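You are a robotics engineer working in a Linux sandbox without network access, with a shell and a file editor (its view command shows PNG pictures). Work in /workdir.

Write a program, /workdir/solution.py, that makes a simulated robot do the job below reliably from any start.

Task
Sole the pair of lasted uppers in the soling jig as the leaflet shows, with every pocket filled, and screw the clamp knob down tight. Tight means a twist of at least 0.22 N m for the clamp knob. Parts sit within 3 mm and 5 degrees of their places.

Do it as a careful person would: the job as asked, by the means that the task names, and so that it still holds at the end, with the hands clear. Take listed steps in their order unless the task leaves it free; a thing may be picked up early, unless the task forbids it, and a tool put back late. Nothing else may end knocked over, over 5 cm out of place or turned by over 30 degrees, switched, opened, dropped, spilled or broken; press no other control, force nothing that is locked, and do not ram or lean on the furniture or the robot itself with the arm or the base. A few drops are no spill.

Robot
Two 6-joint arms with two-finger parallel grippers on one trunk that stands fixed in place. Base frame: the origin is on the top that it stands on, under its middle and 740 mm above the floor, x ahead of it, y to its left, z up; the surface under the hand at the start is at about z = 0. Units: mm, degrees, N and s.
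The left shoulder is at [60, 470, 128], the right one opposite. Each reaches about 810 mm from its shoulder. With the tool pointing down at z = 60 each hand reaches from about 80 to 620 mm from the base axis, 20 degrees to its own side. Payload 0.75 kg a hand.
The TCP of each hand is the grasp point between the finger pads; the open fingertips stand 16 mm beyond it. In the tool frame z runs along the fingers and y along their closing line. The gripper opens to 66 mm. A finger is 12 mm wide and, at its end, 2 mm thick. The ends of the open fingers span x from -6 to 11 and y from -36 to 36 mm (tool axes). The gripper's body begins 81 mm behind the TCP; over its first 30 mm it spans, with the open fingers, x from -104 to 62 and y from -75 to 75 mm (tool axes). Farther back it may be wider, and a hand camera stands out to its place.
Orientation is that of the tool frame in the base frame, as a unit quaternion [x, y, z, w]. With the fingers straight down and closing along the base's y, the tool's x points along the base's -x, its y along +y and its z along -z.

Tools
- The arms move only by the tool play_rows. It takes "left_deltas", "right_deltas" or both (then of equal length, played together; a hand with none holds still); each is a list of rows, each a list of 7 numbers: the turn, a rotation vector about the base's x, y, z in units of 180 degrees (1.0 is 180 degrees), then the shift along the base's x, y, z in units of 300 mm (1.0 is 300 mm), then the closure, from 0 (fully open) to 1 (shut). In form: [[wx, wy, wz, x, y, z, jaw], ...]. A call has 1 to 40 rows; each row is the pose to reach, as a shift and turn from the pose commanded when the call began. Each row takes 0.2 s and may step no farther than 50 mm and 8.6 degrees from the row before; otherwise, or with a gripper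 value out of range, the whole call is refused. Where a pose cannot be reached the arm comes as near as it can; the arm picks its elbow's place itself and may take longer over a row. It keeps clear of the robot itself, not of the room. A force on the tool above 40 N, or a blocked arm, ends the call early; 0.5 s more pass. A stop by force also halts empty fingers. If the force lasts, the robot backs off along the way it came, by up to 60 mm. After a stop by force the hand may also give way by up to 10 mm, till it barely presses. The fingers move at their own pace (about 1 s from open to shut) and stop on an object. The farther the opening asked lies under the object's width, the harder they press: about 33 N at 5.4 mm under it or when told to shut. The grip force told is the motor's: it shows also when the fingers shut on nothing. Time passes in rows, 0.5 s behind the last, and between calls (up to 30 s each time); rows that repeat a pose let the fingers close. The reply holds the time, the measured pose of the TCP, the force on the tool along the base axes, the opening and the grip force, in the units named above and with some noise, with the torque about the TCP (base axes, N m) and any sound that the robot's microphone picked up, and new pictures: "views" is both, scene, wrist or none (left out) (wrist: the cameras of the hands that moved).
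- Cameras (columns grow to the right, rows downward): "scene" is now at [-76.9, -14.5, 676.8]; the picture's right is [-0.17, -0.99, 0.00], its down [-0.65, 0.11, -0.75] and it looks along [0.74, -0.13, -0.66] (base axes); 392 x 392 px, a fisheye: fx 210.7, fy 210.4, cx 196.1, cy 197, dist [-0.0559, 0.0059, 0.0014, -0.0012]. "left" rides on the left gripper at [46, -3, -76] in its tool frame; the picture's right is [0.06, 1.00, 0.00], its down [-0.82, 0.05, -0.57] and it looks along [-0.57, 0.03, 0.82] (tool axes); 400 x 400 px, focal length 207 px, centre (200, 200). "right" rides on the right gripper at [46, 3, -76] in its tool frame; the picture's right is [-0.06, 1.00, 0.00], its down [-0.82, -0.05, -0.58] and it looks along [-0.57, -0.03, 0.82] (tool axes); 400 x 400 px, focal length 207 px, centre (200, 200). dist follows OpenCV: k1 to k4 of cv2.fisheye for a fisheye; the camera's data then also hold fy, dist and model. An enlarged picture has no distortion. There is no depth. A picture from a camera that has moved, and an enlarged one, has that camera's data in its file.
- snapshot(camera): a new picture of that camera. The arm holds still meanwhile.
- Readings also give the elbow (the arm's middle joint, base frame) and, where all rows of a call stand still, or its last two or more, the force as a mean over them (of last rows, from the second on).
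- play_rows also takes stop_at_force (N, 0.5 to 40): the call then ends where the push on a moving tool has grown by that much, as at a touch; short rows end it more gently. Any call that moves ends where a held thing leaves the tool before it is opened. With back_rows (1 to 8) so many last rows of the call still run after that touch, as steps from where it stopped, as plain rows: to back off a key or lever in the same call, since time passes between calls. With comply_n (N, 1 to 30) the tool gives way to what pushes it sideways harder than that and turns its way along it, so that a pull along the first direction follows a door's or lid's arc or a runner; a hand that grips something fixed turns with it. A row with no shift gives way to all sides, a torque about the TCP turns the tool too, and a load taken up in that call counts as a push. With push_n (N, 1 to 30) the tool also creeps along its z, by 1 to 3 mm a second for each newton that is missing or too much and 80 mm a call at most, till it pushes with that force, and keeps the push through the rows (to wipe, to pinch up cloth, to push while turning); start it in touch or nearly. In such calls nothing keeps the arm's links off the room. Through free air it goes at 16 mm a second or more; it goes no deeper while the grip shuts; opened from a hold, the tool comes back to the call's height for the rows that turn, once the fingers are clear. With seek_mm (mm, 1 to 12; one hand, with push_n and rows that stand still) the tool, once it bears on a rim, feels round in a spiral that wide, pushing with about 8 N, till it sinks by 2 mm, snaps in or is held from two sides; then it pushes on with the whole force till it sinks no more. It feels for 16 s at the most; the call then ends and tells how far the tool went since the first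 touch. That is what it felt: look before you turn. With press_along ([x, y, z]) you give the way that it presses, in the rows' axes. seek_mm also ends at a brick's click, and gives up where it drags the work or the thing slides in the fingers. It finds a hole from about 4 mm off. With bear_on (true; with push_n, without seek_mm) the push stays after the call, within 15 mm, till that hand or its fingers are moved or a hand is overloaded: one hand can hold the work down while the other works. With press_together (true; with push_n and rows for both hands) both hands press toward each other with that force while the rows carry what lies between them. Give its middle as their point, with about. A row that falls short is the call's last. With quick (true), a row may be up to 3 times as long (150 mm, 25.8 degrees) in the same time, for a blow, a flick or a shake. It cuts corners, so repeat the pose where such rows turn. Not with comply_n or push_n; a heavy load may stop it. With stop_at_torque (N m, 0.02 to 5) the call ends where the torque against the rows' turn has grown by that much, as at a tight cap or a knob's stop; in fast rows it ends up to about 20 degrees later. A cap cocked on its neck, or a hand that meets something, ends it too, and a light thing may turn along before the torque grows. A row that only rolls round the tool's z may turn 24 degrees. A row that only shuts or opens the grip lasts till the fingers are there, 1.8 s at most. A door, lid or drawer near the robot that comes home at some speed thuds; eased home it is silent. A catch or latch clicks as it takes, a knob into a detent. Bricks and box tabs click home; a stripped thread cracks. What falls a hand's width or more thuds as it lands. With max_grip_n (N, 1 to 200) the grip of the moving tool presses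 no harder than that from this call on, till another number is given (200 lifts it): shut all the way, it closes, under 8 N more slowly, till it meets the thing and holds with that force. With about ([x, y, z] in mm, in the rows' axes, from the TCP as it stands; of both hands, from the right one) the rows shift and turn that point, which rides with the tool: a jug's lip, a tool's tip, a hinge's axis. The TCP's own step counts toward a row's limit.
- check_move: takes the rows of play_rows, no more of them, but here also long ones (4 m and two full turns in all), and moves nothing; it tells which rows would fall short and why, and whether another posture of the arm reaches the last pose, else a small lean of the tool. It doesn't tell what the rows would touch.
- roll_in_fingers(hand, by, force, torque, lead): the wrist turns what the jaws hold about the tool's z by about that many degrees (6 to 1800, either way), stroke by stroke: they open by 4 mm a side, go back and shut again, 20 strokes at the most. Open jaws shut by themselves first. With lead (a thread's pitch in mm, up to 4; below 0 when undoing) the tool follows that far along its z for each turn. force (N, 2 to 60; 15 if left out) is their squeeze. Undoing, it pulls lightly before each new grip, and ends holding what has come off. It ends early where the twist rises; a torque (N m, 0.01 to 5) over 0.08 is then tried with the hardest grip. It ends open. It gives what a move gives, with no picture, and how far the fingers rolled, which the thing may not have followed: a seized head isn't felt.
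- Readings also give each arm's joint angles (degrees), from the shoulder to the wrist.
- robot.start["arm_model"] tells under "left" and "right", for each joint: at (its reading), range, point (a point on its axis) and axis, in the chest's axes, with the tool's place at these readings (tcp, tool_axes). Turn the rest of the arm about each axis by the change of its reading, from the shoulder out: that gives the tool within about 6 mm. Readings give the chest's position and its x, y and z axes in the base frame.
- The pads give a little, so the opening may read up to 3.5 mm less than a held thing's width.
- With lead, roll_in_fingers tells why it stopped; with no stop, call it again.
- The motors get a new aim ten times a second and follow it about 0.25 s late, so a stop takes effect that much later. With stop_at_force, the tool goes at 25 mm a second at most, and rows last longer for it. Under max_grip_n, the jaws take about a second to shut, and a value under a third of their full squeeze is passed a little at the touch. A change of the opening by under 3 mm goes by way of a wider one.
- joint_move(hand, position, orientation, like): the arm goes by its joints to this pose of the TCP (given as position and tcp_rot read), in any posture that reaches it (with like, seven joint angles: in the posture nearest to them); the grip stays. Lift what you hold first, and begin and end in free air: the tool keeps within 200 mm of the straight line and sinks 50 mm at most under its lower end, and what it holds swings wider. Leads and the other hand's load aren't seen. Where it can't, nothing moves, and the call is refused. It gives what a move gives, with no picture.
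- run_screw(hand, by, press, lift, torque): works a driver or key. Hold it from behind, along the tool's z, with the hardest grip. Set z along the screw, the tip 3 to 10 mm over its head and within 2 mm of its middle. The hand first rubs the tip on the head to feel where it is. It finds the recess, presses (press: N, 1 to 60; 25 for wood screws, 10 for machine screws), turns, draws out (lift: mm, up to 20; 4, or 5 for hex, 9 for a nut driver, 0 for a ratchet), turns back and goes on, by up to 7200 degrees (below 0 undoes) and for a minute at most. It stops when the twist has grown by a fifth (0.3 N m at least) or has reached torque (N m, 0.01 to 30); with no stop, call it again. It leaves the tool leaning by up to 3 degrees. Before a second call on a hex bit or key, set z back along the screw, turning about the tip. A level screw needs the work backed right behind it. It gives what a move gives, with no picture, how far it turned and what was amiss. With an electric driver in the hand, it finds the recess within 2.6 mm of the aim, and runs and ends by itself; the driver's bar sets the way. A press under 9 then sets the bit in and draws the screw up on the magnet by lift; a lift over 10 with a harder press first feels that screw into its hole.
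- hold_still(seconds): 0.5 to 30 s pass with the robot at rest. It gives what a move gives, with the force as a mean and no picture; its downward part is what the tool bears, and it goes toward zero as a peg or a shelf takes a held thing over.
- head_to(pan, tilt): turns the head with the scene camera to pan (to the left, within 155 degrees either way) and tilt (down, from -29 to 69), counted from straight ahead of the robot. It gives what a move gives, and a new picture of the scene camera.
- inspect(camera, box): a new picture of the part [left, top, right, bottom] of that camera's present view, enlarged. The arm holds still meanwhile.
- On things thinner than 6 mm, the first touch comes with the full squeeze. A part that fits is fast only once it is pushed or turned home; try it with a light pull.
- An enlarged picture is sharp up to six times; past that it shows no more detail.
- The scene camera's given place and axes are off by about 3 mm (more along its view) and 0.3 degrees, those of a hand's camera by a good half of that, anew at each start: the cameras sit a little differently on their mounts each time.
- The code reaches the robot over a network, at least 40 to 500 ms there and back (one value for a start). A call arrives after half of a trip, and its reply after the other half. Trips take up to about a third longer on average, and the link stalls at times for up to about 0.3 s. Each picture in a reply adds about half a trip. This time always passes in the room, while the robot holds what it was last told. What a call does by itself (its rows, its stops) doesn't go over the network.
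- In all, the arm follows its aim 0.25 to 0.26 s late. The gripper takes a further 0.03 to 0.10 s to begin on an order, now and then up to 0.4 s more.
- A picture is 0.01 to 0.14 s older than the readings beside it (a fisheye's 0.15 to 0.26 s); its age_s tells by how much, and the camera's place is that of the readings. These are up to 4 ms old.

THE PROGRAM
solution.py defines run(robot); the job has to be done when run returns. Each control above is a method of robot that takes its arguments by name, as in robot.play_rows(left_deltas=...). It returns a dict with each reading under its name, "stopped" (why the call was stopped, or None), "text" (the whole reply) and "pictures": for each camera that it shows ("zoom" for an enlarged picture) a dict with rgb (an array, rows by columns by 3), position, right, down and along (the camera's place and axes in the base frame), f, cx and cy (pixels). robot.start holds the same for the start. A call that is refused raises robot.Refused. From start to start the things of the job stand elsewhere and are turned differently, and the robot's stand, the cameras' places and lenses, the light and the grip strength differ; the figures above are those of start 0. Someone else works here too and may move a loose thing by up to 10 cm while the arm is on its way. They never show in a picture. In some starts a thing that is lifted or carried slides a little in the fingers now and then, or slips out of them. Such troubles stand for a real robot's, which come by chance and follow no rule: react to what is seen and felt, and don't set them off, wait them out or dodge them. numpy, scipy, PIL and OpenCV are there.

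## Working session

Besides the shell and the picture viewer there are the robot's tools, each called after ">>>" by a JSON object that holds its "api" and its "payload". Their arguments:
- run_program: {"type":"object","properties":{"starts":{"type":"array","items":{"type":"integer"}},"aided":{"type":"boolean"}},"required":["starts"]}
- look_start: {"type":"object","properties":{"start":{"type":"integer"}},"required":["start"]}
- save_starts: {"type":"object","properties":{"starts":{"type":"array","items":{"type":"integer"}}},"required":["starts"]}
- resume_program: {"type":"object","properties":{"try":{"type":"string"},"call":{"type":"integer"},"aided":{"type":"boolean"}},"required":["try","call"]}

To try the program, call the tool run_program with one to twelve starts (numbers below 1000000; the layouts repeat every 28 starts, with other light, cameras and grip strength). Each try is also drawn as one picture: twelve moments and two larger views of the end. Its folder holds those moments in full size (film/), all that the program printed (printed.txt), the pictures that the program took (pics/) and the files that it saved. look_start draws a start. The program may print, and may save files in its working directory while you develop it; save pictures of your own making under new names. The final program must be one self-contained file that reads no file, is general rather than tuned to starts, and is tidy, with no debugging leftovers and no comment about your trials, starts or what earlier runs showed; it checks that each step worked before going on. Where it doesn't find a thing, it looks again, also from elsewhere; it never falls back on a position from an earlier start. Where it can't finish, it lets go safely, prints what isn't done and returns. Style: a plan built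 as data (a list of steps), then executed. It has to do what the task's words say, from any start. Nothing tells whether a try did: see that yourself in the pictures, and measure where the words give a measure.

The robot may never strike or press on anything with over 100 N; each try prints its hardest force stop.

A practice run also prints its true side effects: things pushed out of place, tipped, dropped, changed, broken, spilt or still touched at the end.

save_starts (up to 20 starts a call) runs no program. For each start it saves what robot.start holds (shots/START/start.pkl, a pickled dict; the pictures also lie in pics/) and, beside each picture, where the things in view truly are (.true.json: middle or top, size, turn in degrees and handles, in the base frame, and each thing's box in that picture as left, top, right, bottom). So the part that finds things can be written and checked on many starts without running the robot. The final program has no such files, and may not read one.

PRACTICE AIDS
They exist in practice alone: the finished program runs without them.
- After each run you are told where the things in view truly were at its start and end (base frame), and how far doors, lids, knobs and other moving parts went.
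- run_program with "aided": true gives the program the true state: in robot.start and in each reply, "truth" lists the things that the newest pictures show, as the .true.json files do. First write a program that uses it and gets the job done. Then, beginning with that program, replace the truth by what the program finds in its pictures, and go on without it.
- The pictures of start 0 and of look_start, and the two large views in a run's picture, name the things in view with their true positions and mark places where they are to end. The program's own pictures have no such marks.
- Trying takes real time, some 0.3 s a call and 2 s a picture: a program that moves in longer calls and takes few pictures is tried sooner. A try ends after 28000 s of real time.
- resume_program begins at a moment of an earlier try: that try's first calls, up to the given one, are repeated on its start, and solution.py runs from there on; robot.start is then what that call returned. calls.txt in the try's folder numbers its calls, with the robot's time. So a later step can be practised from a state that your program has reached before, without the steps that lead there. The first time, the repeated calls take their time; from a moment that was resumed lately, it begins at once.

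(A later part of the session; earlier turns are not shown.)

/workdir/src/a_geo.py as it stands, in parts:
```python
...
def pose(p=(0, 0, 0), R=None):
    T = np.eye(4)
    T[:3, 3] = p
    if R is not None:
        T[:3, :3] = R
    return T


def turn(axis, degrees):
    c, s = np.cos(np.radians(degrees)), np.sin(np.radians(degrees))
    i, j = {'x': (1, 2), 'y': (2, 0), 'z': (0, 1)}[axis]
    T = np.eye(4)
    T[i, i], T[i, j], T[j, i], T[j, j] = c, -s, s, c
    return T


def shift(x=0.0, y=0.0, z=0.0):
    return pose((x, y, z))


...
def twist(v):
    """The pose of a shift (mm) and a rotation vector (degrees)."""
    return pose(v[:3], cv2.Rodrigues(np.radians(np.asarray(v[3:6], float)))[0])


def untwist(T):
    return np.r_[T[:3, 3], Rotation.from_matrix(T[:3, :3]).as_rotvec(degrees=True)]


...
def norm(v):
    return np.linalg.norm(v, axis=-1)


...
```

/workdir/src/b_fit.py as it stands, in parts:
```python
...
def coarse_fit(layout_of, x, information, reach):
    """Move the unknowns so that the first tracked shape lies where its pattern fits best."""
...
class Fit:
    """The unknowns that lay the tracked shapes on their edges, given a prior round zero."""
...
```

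```bash
cd /workdir; cat >> src/b_fit.py <<'EOF'


class Belief:
    """Named groups of unknowns with one joint Gaussian estimate."""

    def __init__(self):
        self.mean, self.covariance, self.index = np.zeros(0), np.zeros((0, 0)), {}

    def __getitem__(self, name):
        return self.mean[self.index[name]]

    def reset(self, name, deviations):
        if name not in self.index:
            self.index[name] = np.arange(len(self.mean), len(self.mean) + len(deviations))
            self.mean = np.pad(self.mean, (0, len(deviations)))
            self.covariance = np.pad(self.covariance, (0, len(deviations)))
        self.fade(name, 0.0, deviations)

    def fade(self, name, kept, deviations):
        """Let a group forget what it knew, down to the kept share."""
        i = self.index[name]
        self.mean[i] *= kept
        self.covariance[i] *= kept
        self.covariance[:, i] *= kept
        self.covariance[i, i] += (1 - kept ** 2) * np.square(deviations)

    def loosen(self, name, deviations):
        i = self.index[name]
        self.covariance[i, i] += np.square(deviations)

    def deviation(self, name):
        return np.sqrt(np.diag(self.covariance)[self.index[name]])

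    def fit(self, names, layout_from, reaches=(8, 4, 2), search=0):
        """Fit these groups to pictures; layout_from takes their values. The belief stays as it is."""
        index = np.concatenate([self.index[n] for n in names])
        known = {n: self.mean[i] for n, i in self.index.items()}
        cuts = np.cumsum([len(self.index[n]) for n in names])[:-1]

        def values(x):
            return {**known, **dict(zip(names, np.split(self.mean[index] + x, cuts)))}

        def layout_of(x):
            return layout_from(values(x))

        information = np.linalg.inv(self.covariance[np.ix_(index, index)])
        x = np.zeros(len(index))
        if search:
            x, _ = coarse_fit(layout_of, x, information, search)
        fit = Fit(layout_of, x, information, reaches)
        fit.index, fit.information, fit.values = index, information, values(fit.x)
        fit.surprise = float(np.sqrt(fit.x @ information @ fit.x))
        return fit

    def accept(self, fit):
        gain = self.covariance[:, fit.index] @ fit.information
        self.mean = self.mean + gain @ fit.x
        change = self.covariance[np.ix_(fit.index, fit.index)] - fit.covariance
        self.covariance = self.covariance - gain @ change @ gain.T
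        self.covariance = (self.covariance + self.covariance.T) / 2
EOF
cat > src/c_arm.py <<'EOF'


# ---------------------------------------------------------------- the arms

DOWN = turn('y', 180)
FULL_GAP = 66.0
CAMERA_MOUNT = {'left': twist([46.78, -2.82, -75.81, -28.09, -26.41, 83.66]),
                'right': twist([46.60, 2.91, -76.05, -26.84, -28.53, 90.24])}


class Trouble(Exception):
    """A step did not go as it should."""


class Arm:
    """One arm: its kinematics, the estimate of its errors, and moves that make up for joint friction."""

    UPPER_ARM, BEND, FOREARM, HAND = 305.85, 11.23, 300.0, 199.8
    SAG = np.array([0.0, 0.175, 0.13, 0.6, 0.4, 0.0])
    FRICTION = np.array([0.16, 1.1, 0.6, 0.4, 0.42, 0.25])
    ERROR_SPREAD = [1.5, 1.0, 1.0, 4.0, 4.0, 4.0, 9.0, 5.0, 5.0, 0.5, 0.5, 0.3, 0.06, 0.06, 0.4, 0.4]
    MOUNT_SPREAD = [1.2, 1.2, 3.0, 0.2, 0.2, 0.2]
    DRIFT_SPREAD = [0.4, 0.4, 0.4, 0.08, 0.08, 0.08]

    def __init__(self, robot, side, belief):
        self.robot, self.side, self.belief = robot, side, belief
        model = robot.start['arm_model'][side]
        self.shoulder = np.array(model['point'][1]) + np.round(robot.start['chest position'])
        self.sense = np.array([-1, 1, 1, -1, 1, -1.0]) if model['axis'][0][2] < 0 else np.ones(6)
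        self.limits = np.array(model['range'])[[0, 1, 3, 4, 5, 6]]
        self.groups = [side + ' errors', side + ' drift', side + ' mount']
        for group, spread in zip(self.groups, (self.ERROR_SPREAD, self.DRIFT_SPREAD, self.MOUNT_SPREAD)):
            belief.reset(group, spread)
        self.lag_edges = np.array([self.FRICTION, -self.FRICTION])
        self.closure, self.synced = 0.0, False
        self.read(robot.start)
        self.aim, self.last_look = self.joints, self.joints

    # kinematics

    def frames(self, joints):
        """The elbow, the wrist and the tool, without errors."""
        q = joints * self.sense
        waist = pose(self.shoulder) @ turn('z', q[0])
        elbow = waist @ turn('y', q[1] + self.BEND) @ shift(z=self.UPPER_ARM)
        wrist = elbow @ turn('y', q[2] - self.BEND) @ shift(z=self.FOREARM) @ turn('z', q[3])
        return elbow, wrist, wrist @ turn('y', q[4]) @ turn('z', q[5]) @ shift(z=self.HAND)

    def forward(self, joints):
        return self.frames(joints)[2]

    def inverse(self, T):
        wrist = T[:3, 3] - T[:3, 2] * self.HAND - self.shoulder
        far, a, b = norm(wrist), self.UPPER_ARM, self.FOREARM
        if not 60 < far < a + b - 0.5:
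            return None
        waist = np.degrees(np.arctan2(wrist[1], wrist[0]))
        slope = np.degrees(np.arctan2(norm(wrist[:2]), wrist[2]))
        upper = slope - np.degrees(np.arccos((a * a + far * far - b * b) / (2 * a * far)))
        fore = slope + np.degrees(np.arccos((b * b + far * far - a * a) / (2 * b * far)))
        M = (turn('z', waist) @ turn('y', fore)).T[:3, :3] @ T[:3, :3]
        hand = np.degrees([np.arctan2(M[1, 2], M[0, 2]), np.arccos(np.clip(M[2, 2], -1, 1)), np.arctan2(M[2, 1], -M[2, 0])])
        return np.r_[waist, upper - self.BEND, fore - upper + self.BEND, hand] * self.sense

    def gravity(self, joints):
        """Roughly the torque (N m) that the arm's weight puts on each joint."""
        elbow, wrist, tool = self.frames(joints)
        e, w = elbow[:3, 3], wrist[:3, 3]
        hand = w + 80 * tool[:3, 2]
        levers = [0.52 * (e - self.shoulder) + 0.7 * ((e + w) / 2 - self.shoulder) + 0.9 * (hand - self.shoulder),
                  0.35 * (w - e) + 0.9 * (hand - e), 0.9 * (hand - w), 0.9 * (hand - w)]
        axes = [elbow[:3, 1], elbow[:3, 1], wrist[:3, 2], wrist[:3, 1]]
        torques = [9.81e-3 * (lever[0] * axis[1] - lever[1] * axis[0]) for lever, axis in zip(levers, axes)]
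        return np.r_[0, torques, 0] * self.sense

    def _errors(self, joints, values):
        errors = values[self.groups[0]]
        offsets = errors[:6] + np.r_[0, errors[12:], 0] * self.gravity(joints)
        return offsets, pose(self.shoulder) @ twist(errors[6:12]) @ pose(-self.shoulder), twist(values[self.groups[1]])

    def tool(self, values=None, joints=None):
        """Where the tool truly is, as far as known."""
        joints = self.joints if joints is None else joints
        offsets, base, drift = self._errors(joints, values or self.belief)
        return base @ self.forward(joints + offsets) @ drift

    def mount(self, values=None):
        return CAMERA_MOUNT[self.side] @ twist((values or self.belief)[self.groups[2]])

    def solve(self, T):
        """The joint readings that truly put the tool at T, or None."""
        _, base, drift = self._errors(self.joints, self.belief)
        joints = self.inverse(inv(base) @ T @ inv(drift))
        return None if joints is None else joints - self._errors(joints, self.belief)[0]

    def slack(self, joints):
        """How many degrees these joints keep from their limits and from a straight elbow or wrist."""
        if joints is None:
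            return -99.0
        inside = np.minimum(joints - self.limits[:, 0], self.limits[:, 1] - joints).min()
        return min(inside - 4, joints[2] - self.BEND - 10, joints[4] - 10, 100 - abs(joints[3]))

    # readings

    def read(self, reply):
        side = self.side
        joints = np.array(reply[side + '_joint angles'])[[0, 1, 3, 4, 5, 6]]
        told = pose(reply[side + '_position'], Rotation.from_quat(reply[side + '_tcp_rot']).as_matrix())
        weights = 1 / np.array([0.12, 0.12, 0.12, 0.1, 0.1, 0.1])
        miss = [untwist(inv(told) @ self.forward(joints + step)) * weights for step in np.vstack([np.zeros(6), np.eye(6) * 0.1])]
        J = (np.array(miss[1:]) - miss[0]).T / 0.1
        self.joints = joints - np.linalg.solve(J.T @ J + np.eye(6) / 0.05 ** 2, J.T @ miss[0])
        self.gap, self.grip = reply[side + '_finger_gap'], reply[side + '_finger_force']
        self.force = np.array(reply.get(side + '_mean force', reply[side + '_wrist_force']))
        self.reply = reply

    # moves

    def _aims(self, path):
        """What to command so that the joints follow this path in spite of sag and friction."""
        before, heading = self.joints, np.zeros(6)
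        rub = before - self.aim - self.SAG * self.gravity(before)
        aims = []
        for joints in path:
            step = joints - before
            share = np.clip(np.abs(step) / 0.04, 0, 1)
            rub = rub + share * (np.where(step > 0, self.lag_edges[1], self.lag_edges[0]) - rub)
            heading = np.where(share >= 1, np.sign(step), heading)
            aims.append(joints - self.SAG * self.gravity(joints) - rub)
            before = joints
        return aims, heading

    def _rows(self, aims):
        """Poses along these joint aims, close enough together for rows."""
        poses, before = [], self.aim
        for aim in aims:
            step = untwist(inv(self.forward(before)) @ self.forward(aim))
            count = int(max(norm(step[:3]) / 45, norm(step[3:]) / 8)) + 1
            poses += [before + (aim - before) * (k + 1) / count for k in range(count)]
            before = aim
        return poses

    def send(self, aims, **options):
        """Play joint aims as rows. Tells why it stopped early, or None."""
        aims = self._rows(aims)
        for first in range(0, len(aims), 40):
            chunk, start = aims[first:first + 40], self.forward(self.aim)
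            rows = []
            for T in map(self.forward, chunk):
                rows.append([*(untwist(T @ inv(start))[3:] / 180), *((T[:3, 3] - start[:3, 3]) / 300), self.closure])
            extra = options if first + 40 >= len(aims) else {k: v for k, v in options.items() if k != 'views'}
            self.read(self.robot.play_rows(**{self.side + '_deltas': np.array(rows).tolist()}, **extra))
            self.aim = chunk[-1]
            if self.reply['stopped']:
                self.aim, self.synced = self.joints, False
                return self.reply['stopped']
        return None

    def follow(self, path, learn=True, **options):
        """Go through these joint readings."""
        aims, heading = self._aims(path)
        stopped = self.send(aims, **options)
        if learn and not stopped:
            rub = self.joints - self.aim - self.SAG * self.gravity(self.joints)
            for j in np.flatnonzero(heading):
                edge = self.lag_edges[int(heading[j] > 0)]
                edge[j] += np.clip(0.8 * (rub[j] - edge[j]), -0.4, 0.4)
        return stopped

    def jump(self, joints):
        """Go by the joints, in free air; this also makes the commanded pose known."""
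        aim = self._aims([joints])[0][0] if self.synced else joints
        T = self.forward(aim)
        like = np.insert(aim, 2, 0.0).tolist()
        self.read(self.robot.joint_move(hand=self.side, position=T[:3, 3].tolist(), like=like,
                                        orientation=Rotation.from_matrix(T[:3, :3]).as_quat().tolist()))
        self.aim, self.synced = aim, True

    def line(self, goal, step=25.0):
        """The joints along the straight way to a true pose."""
        start = self.tool()
        way, spin = goal[:3, 3] - start[:3, 3], untwist(goal @ inv(start))[3:]
        count = int(max(norm(way) / step, norm(spin) / 6)) + 1
        shares = np.arange(1, count + 1) / count
        path = [self.solve(pose(start[:3, 3] + s * way, (twist([0, 0, 0, *(s * spin)]) @ start)[:3, :3])) for s in shares]
        if any(joints is None for joints in path):
            raise Trouble('the pose is out of reach')
        return path
EOF
cat > mk.py <<'EOF'
import sys,glob
# mk.py [extra file] -> solution.py from src/*.py
s=''.join(open(f).read() for f in sorted(glob.glob('src/*.py')))
for e in sys.argv[1:]: s+='\n\n'+open(e).read()
open('solution.py','w').write(s); compile(s,'solution.py','exec'); print(len(s.splitlines()),'lines')
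EOF
cat > t_prec.py <<'EOF'
def run(robot):
    import pickle
    np.set_printoptions(precision=2,suppress=True,linewidth=200)
    b=Belief(); rng=np.random.default_rng(0); log=[]
    for side,sg in(('left',1),('right',-1)):
        a=Arm(robot,side,b); a.jump(a.joints)
        def go(T,tag,step=25,hold=0):
            q=a.solve(T); p=a.line(T,step); q0=a.joints; a.follow(p+[p[-1]]*hold); e=a.tool()[:3,3]-T[:3,3]
            log.append((side,tag,q0,q,a.joints,a.aim,e)); print(tag,e,a.joints-q,a.lag_edges.ravel())
        for k in range(4):
            P=np.array([420,sg*130,230.]); 
            go(pose(P)@DOWN,'far')
            P=P+[*rng.uniform(-30,10,1),*rng.uniform(-10,10,1),-50]; go(pose(P)@DOWN,'near')
            go(pose(P)@DOWN,'fix'); 
            P=P+[*rng.uniform(-3,3,2),-20]; go(pose(P)@DOWN,'down20',5)
            go(pose(P)@DOWN,'fix');go(pose(P)@DOWN,'fix')
            P=P+[0,0,-8]; go(pose(P)@DOWN,'down8',2)
            P=P+[*rng.uniform(-2,2,2),0]; go(pose(P)@DOWN,'side');go(pose(P)@DOWN,'fix');go(pose(P)@DOWN,'fix')
            P=P+[0,0,10]; go(pose(P)@DOWN,'up10',3)
        a.jump(a.solve(shift(200,sg*470,300)@DOWN))
    pickle.dump(log,open('log.pkl','wb'))
EOF
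python3 mk.py t_prec.py
```

```text
604 lines
```

>>> {"api": "run_program", "payload": {"starts": [0,5]}}

```text
start 0: the program ran to its end; ended at 116 s after 92 calls; force stops 0; side effects: none; picture: runs/008_start0/film.png
truly, at the start (base frame, mm): left outsole middle [169.0, 303.0, 5.0], turned -84.0 degrees; left midsole middle [506.0, 463.0, 11.0], turned 36.0 degrees; lasted left upper middle [311.0, 294.0, 41.0], turned 77.0 degrees; cushion pad middle [191.0, -60.0, 5.0], turned -138.0 degrees; cushion pad middle [321.0, 474.0, 5.0], turned -79.0 degrees; heel light middle [445.0, 204.0, 5.0], turned 13.0 degrees; arch shank middle [292.0, 429.0, 5.0], turned 92.0 degrees; press cap middle [174.0, 69.0, 9.0], turned -106.0 degrees; right outsole middle [348.0, -154.0, 5.0], turned 8.0 degrees; right midsole middle [381.0, -260.0, 11.0], turned 15.0 degrees; lasted right upper middle [319.0, -397.0, 41.0], turned -4.0 degrees; cushion pad middle [232.0, -40.0, 5.0], turned -152.0 degrees; cushion pad middle [250.0, -296.0, 5.0], turned 46.0 degrees; heel light middle [233.0, -208.0, 5.0], turned 122.0 degrees; arch shank middle [271.0, -474.0, 5.0], turned -98.0 degrees; press cap middle [125.0, -168.0, 9.0], turned 60.0 degrees
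truly, at the end (base frame, mm): left outsole middle [169.0, 303.0, 5.0], turned -84.0 degrees; left midsole middle [506.0, 463.0, 11.0], turned 36.0 degrees; lasted left upper middle [311.0, 294.0, 41.0], turned 77.0 degrees; cushion pad middle [321.0, 474.0, 5.0], turned -79.0 degrees; heel light middle [445.0, 204.0, 5.0], turned 13.0 degrees; arch shank middle [292.0, 429.0, 5.0], turned 92.0 degrees; press cap middle [174.0, 69.0, 9.0], turned -106.0 degrees; right outsole middle [348.0, -154.0, 5.0], turned 8.0 degrees; right midsole middle [381.0, -260.0, 11.0], turned 15.0 degrees; lasted right upper middle [319.0, -397.0, 41.0], turned -4.0 degrees; cushion pad middle [250.0, -296.0, 5.0], turned 46.0 degrees; heel light middle [233.0, -208.0, 5.0], turned 122.0 degrees; arch shank middle [271.0, -474.0, 5.0], turned -98.0 degrees; press cap middle [125.0, -168.0, 9.0], turned 60.0 degrees; press bar middle [575.0, -226.0, 6.0], turned -160.0 degrees; clamp knob middle [225.0, -148.0, 9.0], turned 78.0 degrees
12 -0.19 -1.08 -0.33 -0.02 -0.41 -0.41]
fix [-0.41  0.38  2.6 ] [ 0.03  0.08 -0.62  0.1   0.65  0.02] [ 0.22  1.17  0.13  0.31  0.13  0.12 -0.17 -1.08 -0.33 -0.02 -0.01 -0.4 ]
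fix [ 0.29 -0.43  1.58] [ 0.03 -0.04 -0.23 -0.22  0.26  0.23] [ 0.22  1.14  0.13  0.13  0.33  0.12 -0.17 -1.08 -0.52 -0.02 -0.01 -0.4 ]
down8 [ 0.3  -0.2  -0.68] [-0.   -0.03  0.18 -0.09 -0.22  0.24] [ 0.22  1.14  0.13  0.13  0.16  0.31 -0.17 -1.08 -0.37 -0.1  -0.01 -0.4 ]
side [ 1.19 -1.22  0.67] [-0.2  -0.13  0.09  0.01 -0.11 -0.38] [ 0.06  1.14  0.2   0.13  0.16  0.01 -0.17 -1.08 -0.37 -0.09 -0.1  -0.4 ]
fix [-0.33  0.35  0.83] [ 0.01 -0.16  0.11  0.1  -0.14  0.31] [ 0.06  1.14  0.29  0.13  0.16  0.01 -0.16 -1.21 -0.37 -0.09 -0.22 -0.15]
fix [-0.39  0.39  0.59] [ 0.02 -0.13  0.1   0.11 -0.12  0.11] [ 0.06  1.14  0.37  0.21  0.16  0.09 -0.16 -1.32 -0.37 -0.09 -0.32 -0.15]
up10 [-0.54  0.14 -1.79] [ 0.02  0.08  0.21  0.09 -0.12  0.  ] [ 0.06  1.14  0.54  0.21  0.16  0.09 -0.16 -1.32 -0.37 -0.09 -0.41 -0.15]
far [-0.03  0.68 -2.03] [ 0.03  0.13  0.18  0.08 -0.18  0.04] [ 0.08  1.14  0.68  0.21  0.16  0.12 -0.16 -1.22 -0.37 -0.09 -0.55 -0.15]
near [ 0.38  0.41 -0.21] [ 0.1   0.25 -0.38 -0.23  0.26  0.  ] [ 0.08  1.34  0.68  0.21  0.37  0.12 -0.08 -1.22 -0.67 -0.09 -0.55 -0.15]
fix [-0.16  0.75  0.45] [ 0.12 -0.1   0.09 -0.11 -0.22  0.01] [ 0.18  1.26  0.68  0.21  0.19  0.12 -0.08 -1.22 -0.6  -0.18 -0.55 -0.15]
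down20 [ 0.62 -0.21 -1.71] [-0.09  0.31 -0.17  0.06  0.14 -0.23] [ 0.18  1.26  0.68  0.21  0.3   0.12 -0.08 -0.97 -0.74 -0.18 -0.55 -0.33]
fix [ 0.39 -1.07 -1.61] [-0.08 -0.02  0.35 -0.1  -0.24  0.18] [ 0.18  1.24  0.68  0.13  0.11  0.12 -0.14 -0.97 -0.46 -0.18 -0.55 -0.19]
fix [ 0.64 -0.64  3.19] [-0.06 -0.24 -0.22 -0.11  0.19 -0.02] [ 0.18  1.24  0.5   0.13  0.11  0.11 -0.19 -0.97 -0.46 -0.27 -0.4  -0.19]
down8 [-1.16  0.59  0.97] [ 0.02 -0.11 -0.01  0.29  0.12 -0.24] [ 0.18  1.24  0.5   0.13  0.2   0.11 -0.19 -1.06 -0.47 -0.27 -0.4  -0.19]
side [ 0.14 -0.16 -1.28] [-0.04  0.17 -0.04  0.03  0.07 -0.27] [ 0.18  1.24  0.5   0.15  0.26  0.11 -0.22 -1.06 -0.5  -0.27 -0.4  -0.4 ]
fix [-0.08  0.32 -0.9 ] [ 0.15  0.04  0.11 -0.29 -0.16  0.45] [ 0.18  1.27  0.5   0.15  0.13  0.11 -0.22 -1.06 -0.41 -0.27 -0.4  -0.05]
fix [-0.93 -0.02  2.71] [ 0.15 -0.36  0.07 -0.19  0.08  0.45] [ 0.3   1.27  0.56  0.15  0.13  0.46 -0.22 -1.06 -0.41 -0.43 -0.34 -0.05]
up10 [-0.49 -0.01  1.38] [-0.11 -0.29  0.21  0.37 -0.17 -0.37] [ 0.21  1.27  0.72  0.15  0.13  0.17 -0.22 -1.29 -0.41 -0.13 -0.47 -0.05]

start 5: the program ran to its end; ended at 108 s after 92 calls; force stops 0; side effects: none; picture: runs/008_start5/film.png
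truly, at the start (base frame, mm): left outsole middle [432.0, 189.0, 5.0], turned 2.0 degrees; left midsole middle [448.0, 334.0, 11.0], turned -3.0 degrees; lasted left upper middle [502.0, 467.0, 41.0], turned 148.0 degrees; cushion pad middle [273.0, -79.0, 5.0], turned 105.0 degrees; cushion pad middle [296.0, 247.0, 5.0], turned 27.0 degrees; cushion pad middle [321.0, 157.0, 5.0], turned -59.0 degrees; heel light middle [266.0, 137.0, 5.0], turned 117.0 degrees; arch shank middle [352.0, 399.0, 5.0], turned 174.0 degrees; press cap middle [267.0, 345.0, 9.0], turned 155.0 degrees; right outsole middle [412.0, -210.0, 5.0], turned -178.0 degrees; right midsole middle [574.0, -318.0, 11.0], turned 17.0 degrees; lasted right upper middle [423.0, -505.0, 41.0], turned -45.0 degrees; cushion pad middle [251.0, -137.0, 5.0], turned 81.0 degrees; cushion pad middle [224.0, -242.0, 5.0], turned -35.0 degrees; heel light middle [179.0, -344.0, 5.0], turned 28.0 degrees; press cap middle [155.0, -60.0, 9.0], turned -33.0 degrees
truly, at the end (base frame, mm): left outsole middle [432.0, 189.0, 5.0], turned 2.0 degrees; left midsole middle [448.0, 334.0, 11.0], turned -3.0 degrees; lasted left upper middle [502.0, 467.0, 41.0], turned 148.0 degrees; cushion pad middle [273.0, -79.0, 5.0], turned 105.0 degrees; cushion pad middle [296.0, 247.0, 5.0], turned 27.0 degrees; cushion pad middle [321.0, 157.0, 5.0], turned -59.0 degrees; heel light middle [266.0, 137.0, 5.0], turned 117.0 degrees; arch shank middle [352.0, 399.0, 5.0], turned 174.0 degrees; press cap middle [267.0, 345.0, 9.0], turned 155.0 degrees; right outsole middle [412.0, -210.0, 5.0], turned -178.0 degrees; right midsole middle [574.0, -318.0, 11.0], turned 17.0 degrees; lasted right upper middle [423.0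, -505.0, 41.0], turned -45.0 degrees; cushion pad middle [251.0, -137.0, 5.0], turned 81.0 degrees; cushion pad middle [224.0, -242.0, 5.0], turned -35.0 degrees; cushion pad middle [392.0, -345.0, 5.0], turned 133.0 degrees; heel light middle [179.0, -344.0, 5.0], turned 28.0 degrees
24  0.15 -0.14 -1.15 -0.6  -0.12 -0.07 -0.34]
fix [ 1.58 -0.27 -2.29] [-0.16  0.29 -0.04  0.02 -0.18 -0.05] [ 0.03  1.61  0.62  0.13  0.24  0.15 -0.27 -1.15 -0.63 -0.1  -0.07 -0.38]
fix [0.52 0.15 0.71] [-0.03 -0.11  0.04 -0.01 -0.2   0.14] [ 0.03  1.52  0.62  0.13  0.24  0.15 -0.29 -1.15 -0.6  -0.1  -0.22 -0.27]
down8 [-1.95  1.85 -1.7 ] [ 0.31  0.24 -0.08  0.    0.13  0.03] [ 0.03  1.52  0.62  0.13  0.35  0.15 -0.29 -1.15 -0.66 -0.1  -0.22 -0.27]
side [-0.51  0.91 -0.1 ] [ 0.08  0.11 -0.16  0.09  0.11 -0.11] [ 0.1   1.61  0.62  0.13  0.44  0.06 -0.29 -1.15 -0.79 -0.1  -0.22 -0.27]
fix [ 0.05 -0.4   2.38] [ 0.04 -0.35  0.12 -0.19 -0.1   0.11] [ 0.13  1.33  0.62 -0.02  0.36  0.06 -0.29 -1.15 -0.7  -0.1  -0.22 -0.18]
fix [0.65 0.35 2.48] [-0.02 -0.25 -0.06 -0.01 -0.17  0.12] [ 0.13  1.33  0.58 -0.02  0.36  0.16 -0.29 -1.35 -0.7  -0.11 -0.37 -0.18]
up10 [ 0.57  0.65 -0.62] [-0.08  0.14 -0.11  0.22 -0.11 -0.2 ] [ 0.13  1.33  0.49 -0.02  0.36  0.   -0.29 -1.24 -0.7  -0.11 -0.45 -0.18]
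far [-0.29 -0.47 -0.41] [-0.09 -0.3   0.59  0.19 -0.37 -0.06] [ 0.06  1.33  0.89  0.13  0.36 -0.04 -0.29 -1.48 -0.7  -0.11 -0.75 -0.18]
near [-0.28  0.42 -1.51] [ 0.02  0.04  0.23  0.08 -0.23 -0.09] [ 0.06  1.36  0.89  0.2   0.17 -0.04 -0.27 -1.48 -0.52 -0.11 -0.75 -0.25]
fix [-0.87  0.45  3.68] [ 0.19 -0.09 -0.56 -0.21  0.59  0.02] [ 0.06  1.36  0.49  0.03  0.17 -0.04 -0.27 -1.48 -0.52 -0.11 -0.35 -0.23]
down20 [-1.67  1.25 -2.93] [ 0.24  0.17  0.29 -0.   -0.18  0.28] [ 0.06  1.36  0.49  0.03  0.03 -0.04 -0.27 -1.34 -0.29 -0.11 -0.35 -0.01]
fix [-1.97  0.54  1.59] [ 0.17 -0.23  0.07  0.08  0.19  0.26] [ 0.19  1.18  0.54  0.03  0.03  0.17 -0.27 -1.34 -0.29 -0.11 -0.2  -0.01]
fix [ 1.62 -0.78  2.31] [-0.24 -0.01 -0.43  0.11  0.26 -0.01] [ 0.    1.18  0.2   0.11  0.24  0.16 -0.27 -1.35 -0.29 -0.11 -0.2  -0.01]
down8 [ 0.08  1.75 -1.71] [ 0.11  0.3  -0.16  0.08 -0.16 -0.24] [ 0.    1.18  0.2   0.11  0.11  0.16 -0.18 -1.35 -0.41 -0.11 -0.2  -0.01]
side [ 0.38  0.62 -1.93] [ 0.11  0.38 -0.25 -0.21  0.11 -0.26] [ 0.    1.48  0.2  -0.06  0.11  0.16 -0.18 -1.35 -0.61 -0.11 -0.11 -0.22]
fix [-1.05 -0.08  0.21] [ 0.09 -0.26  0.38 -0.03 -0.21 -0.06] [ 0.07  1.28  0.2  -0.06 -0.05  0.16 -0.18 -1.35 -0.31 -0.14 -0.11 -0.27]
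fix [-0.24  0.17 -1.03] [ 0.03  0.1   0.04  0.01 -0.01  0.16] [ 0.1   1.28  0.23 -0.06 -0.05  0.16 -0.18 -1.27 -0.31 -0.14 -0.12 -0.14]
up10 [ 0.75 -0.23  0.  ] [-0.16  0.12 -0.19  0.2   0.11  0.04] [ 0.1   1.37  0.08 -0.06 -0.05  0.16 -0.18 -1.27 -0.31 -0.14 -0.03 -0.14]
```

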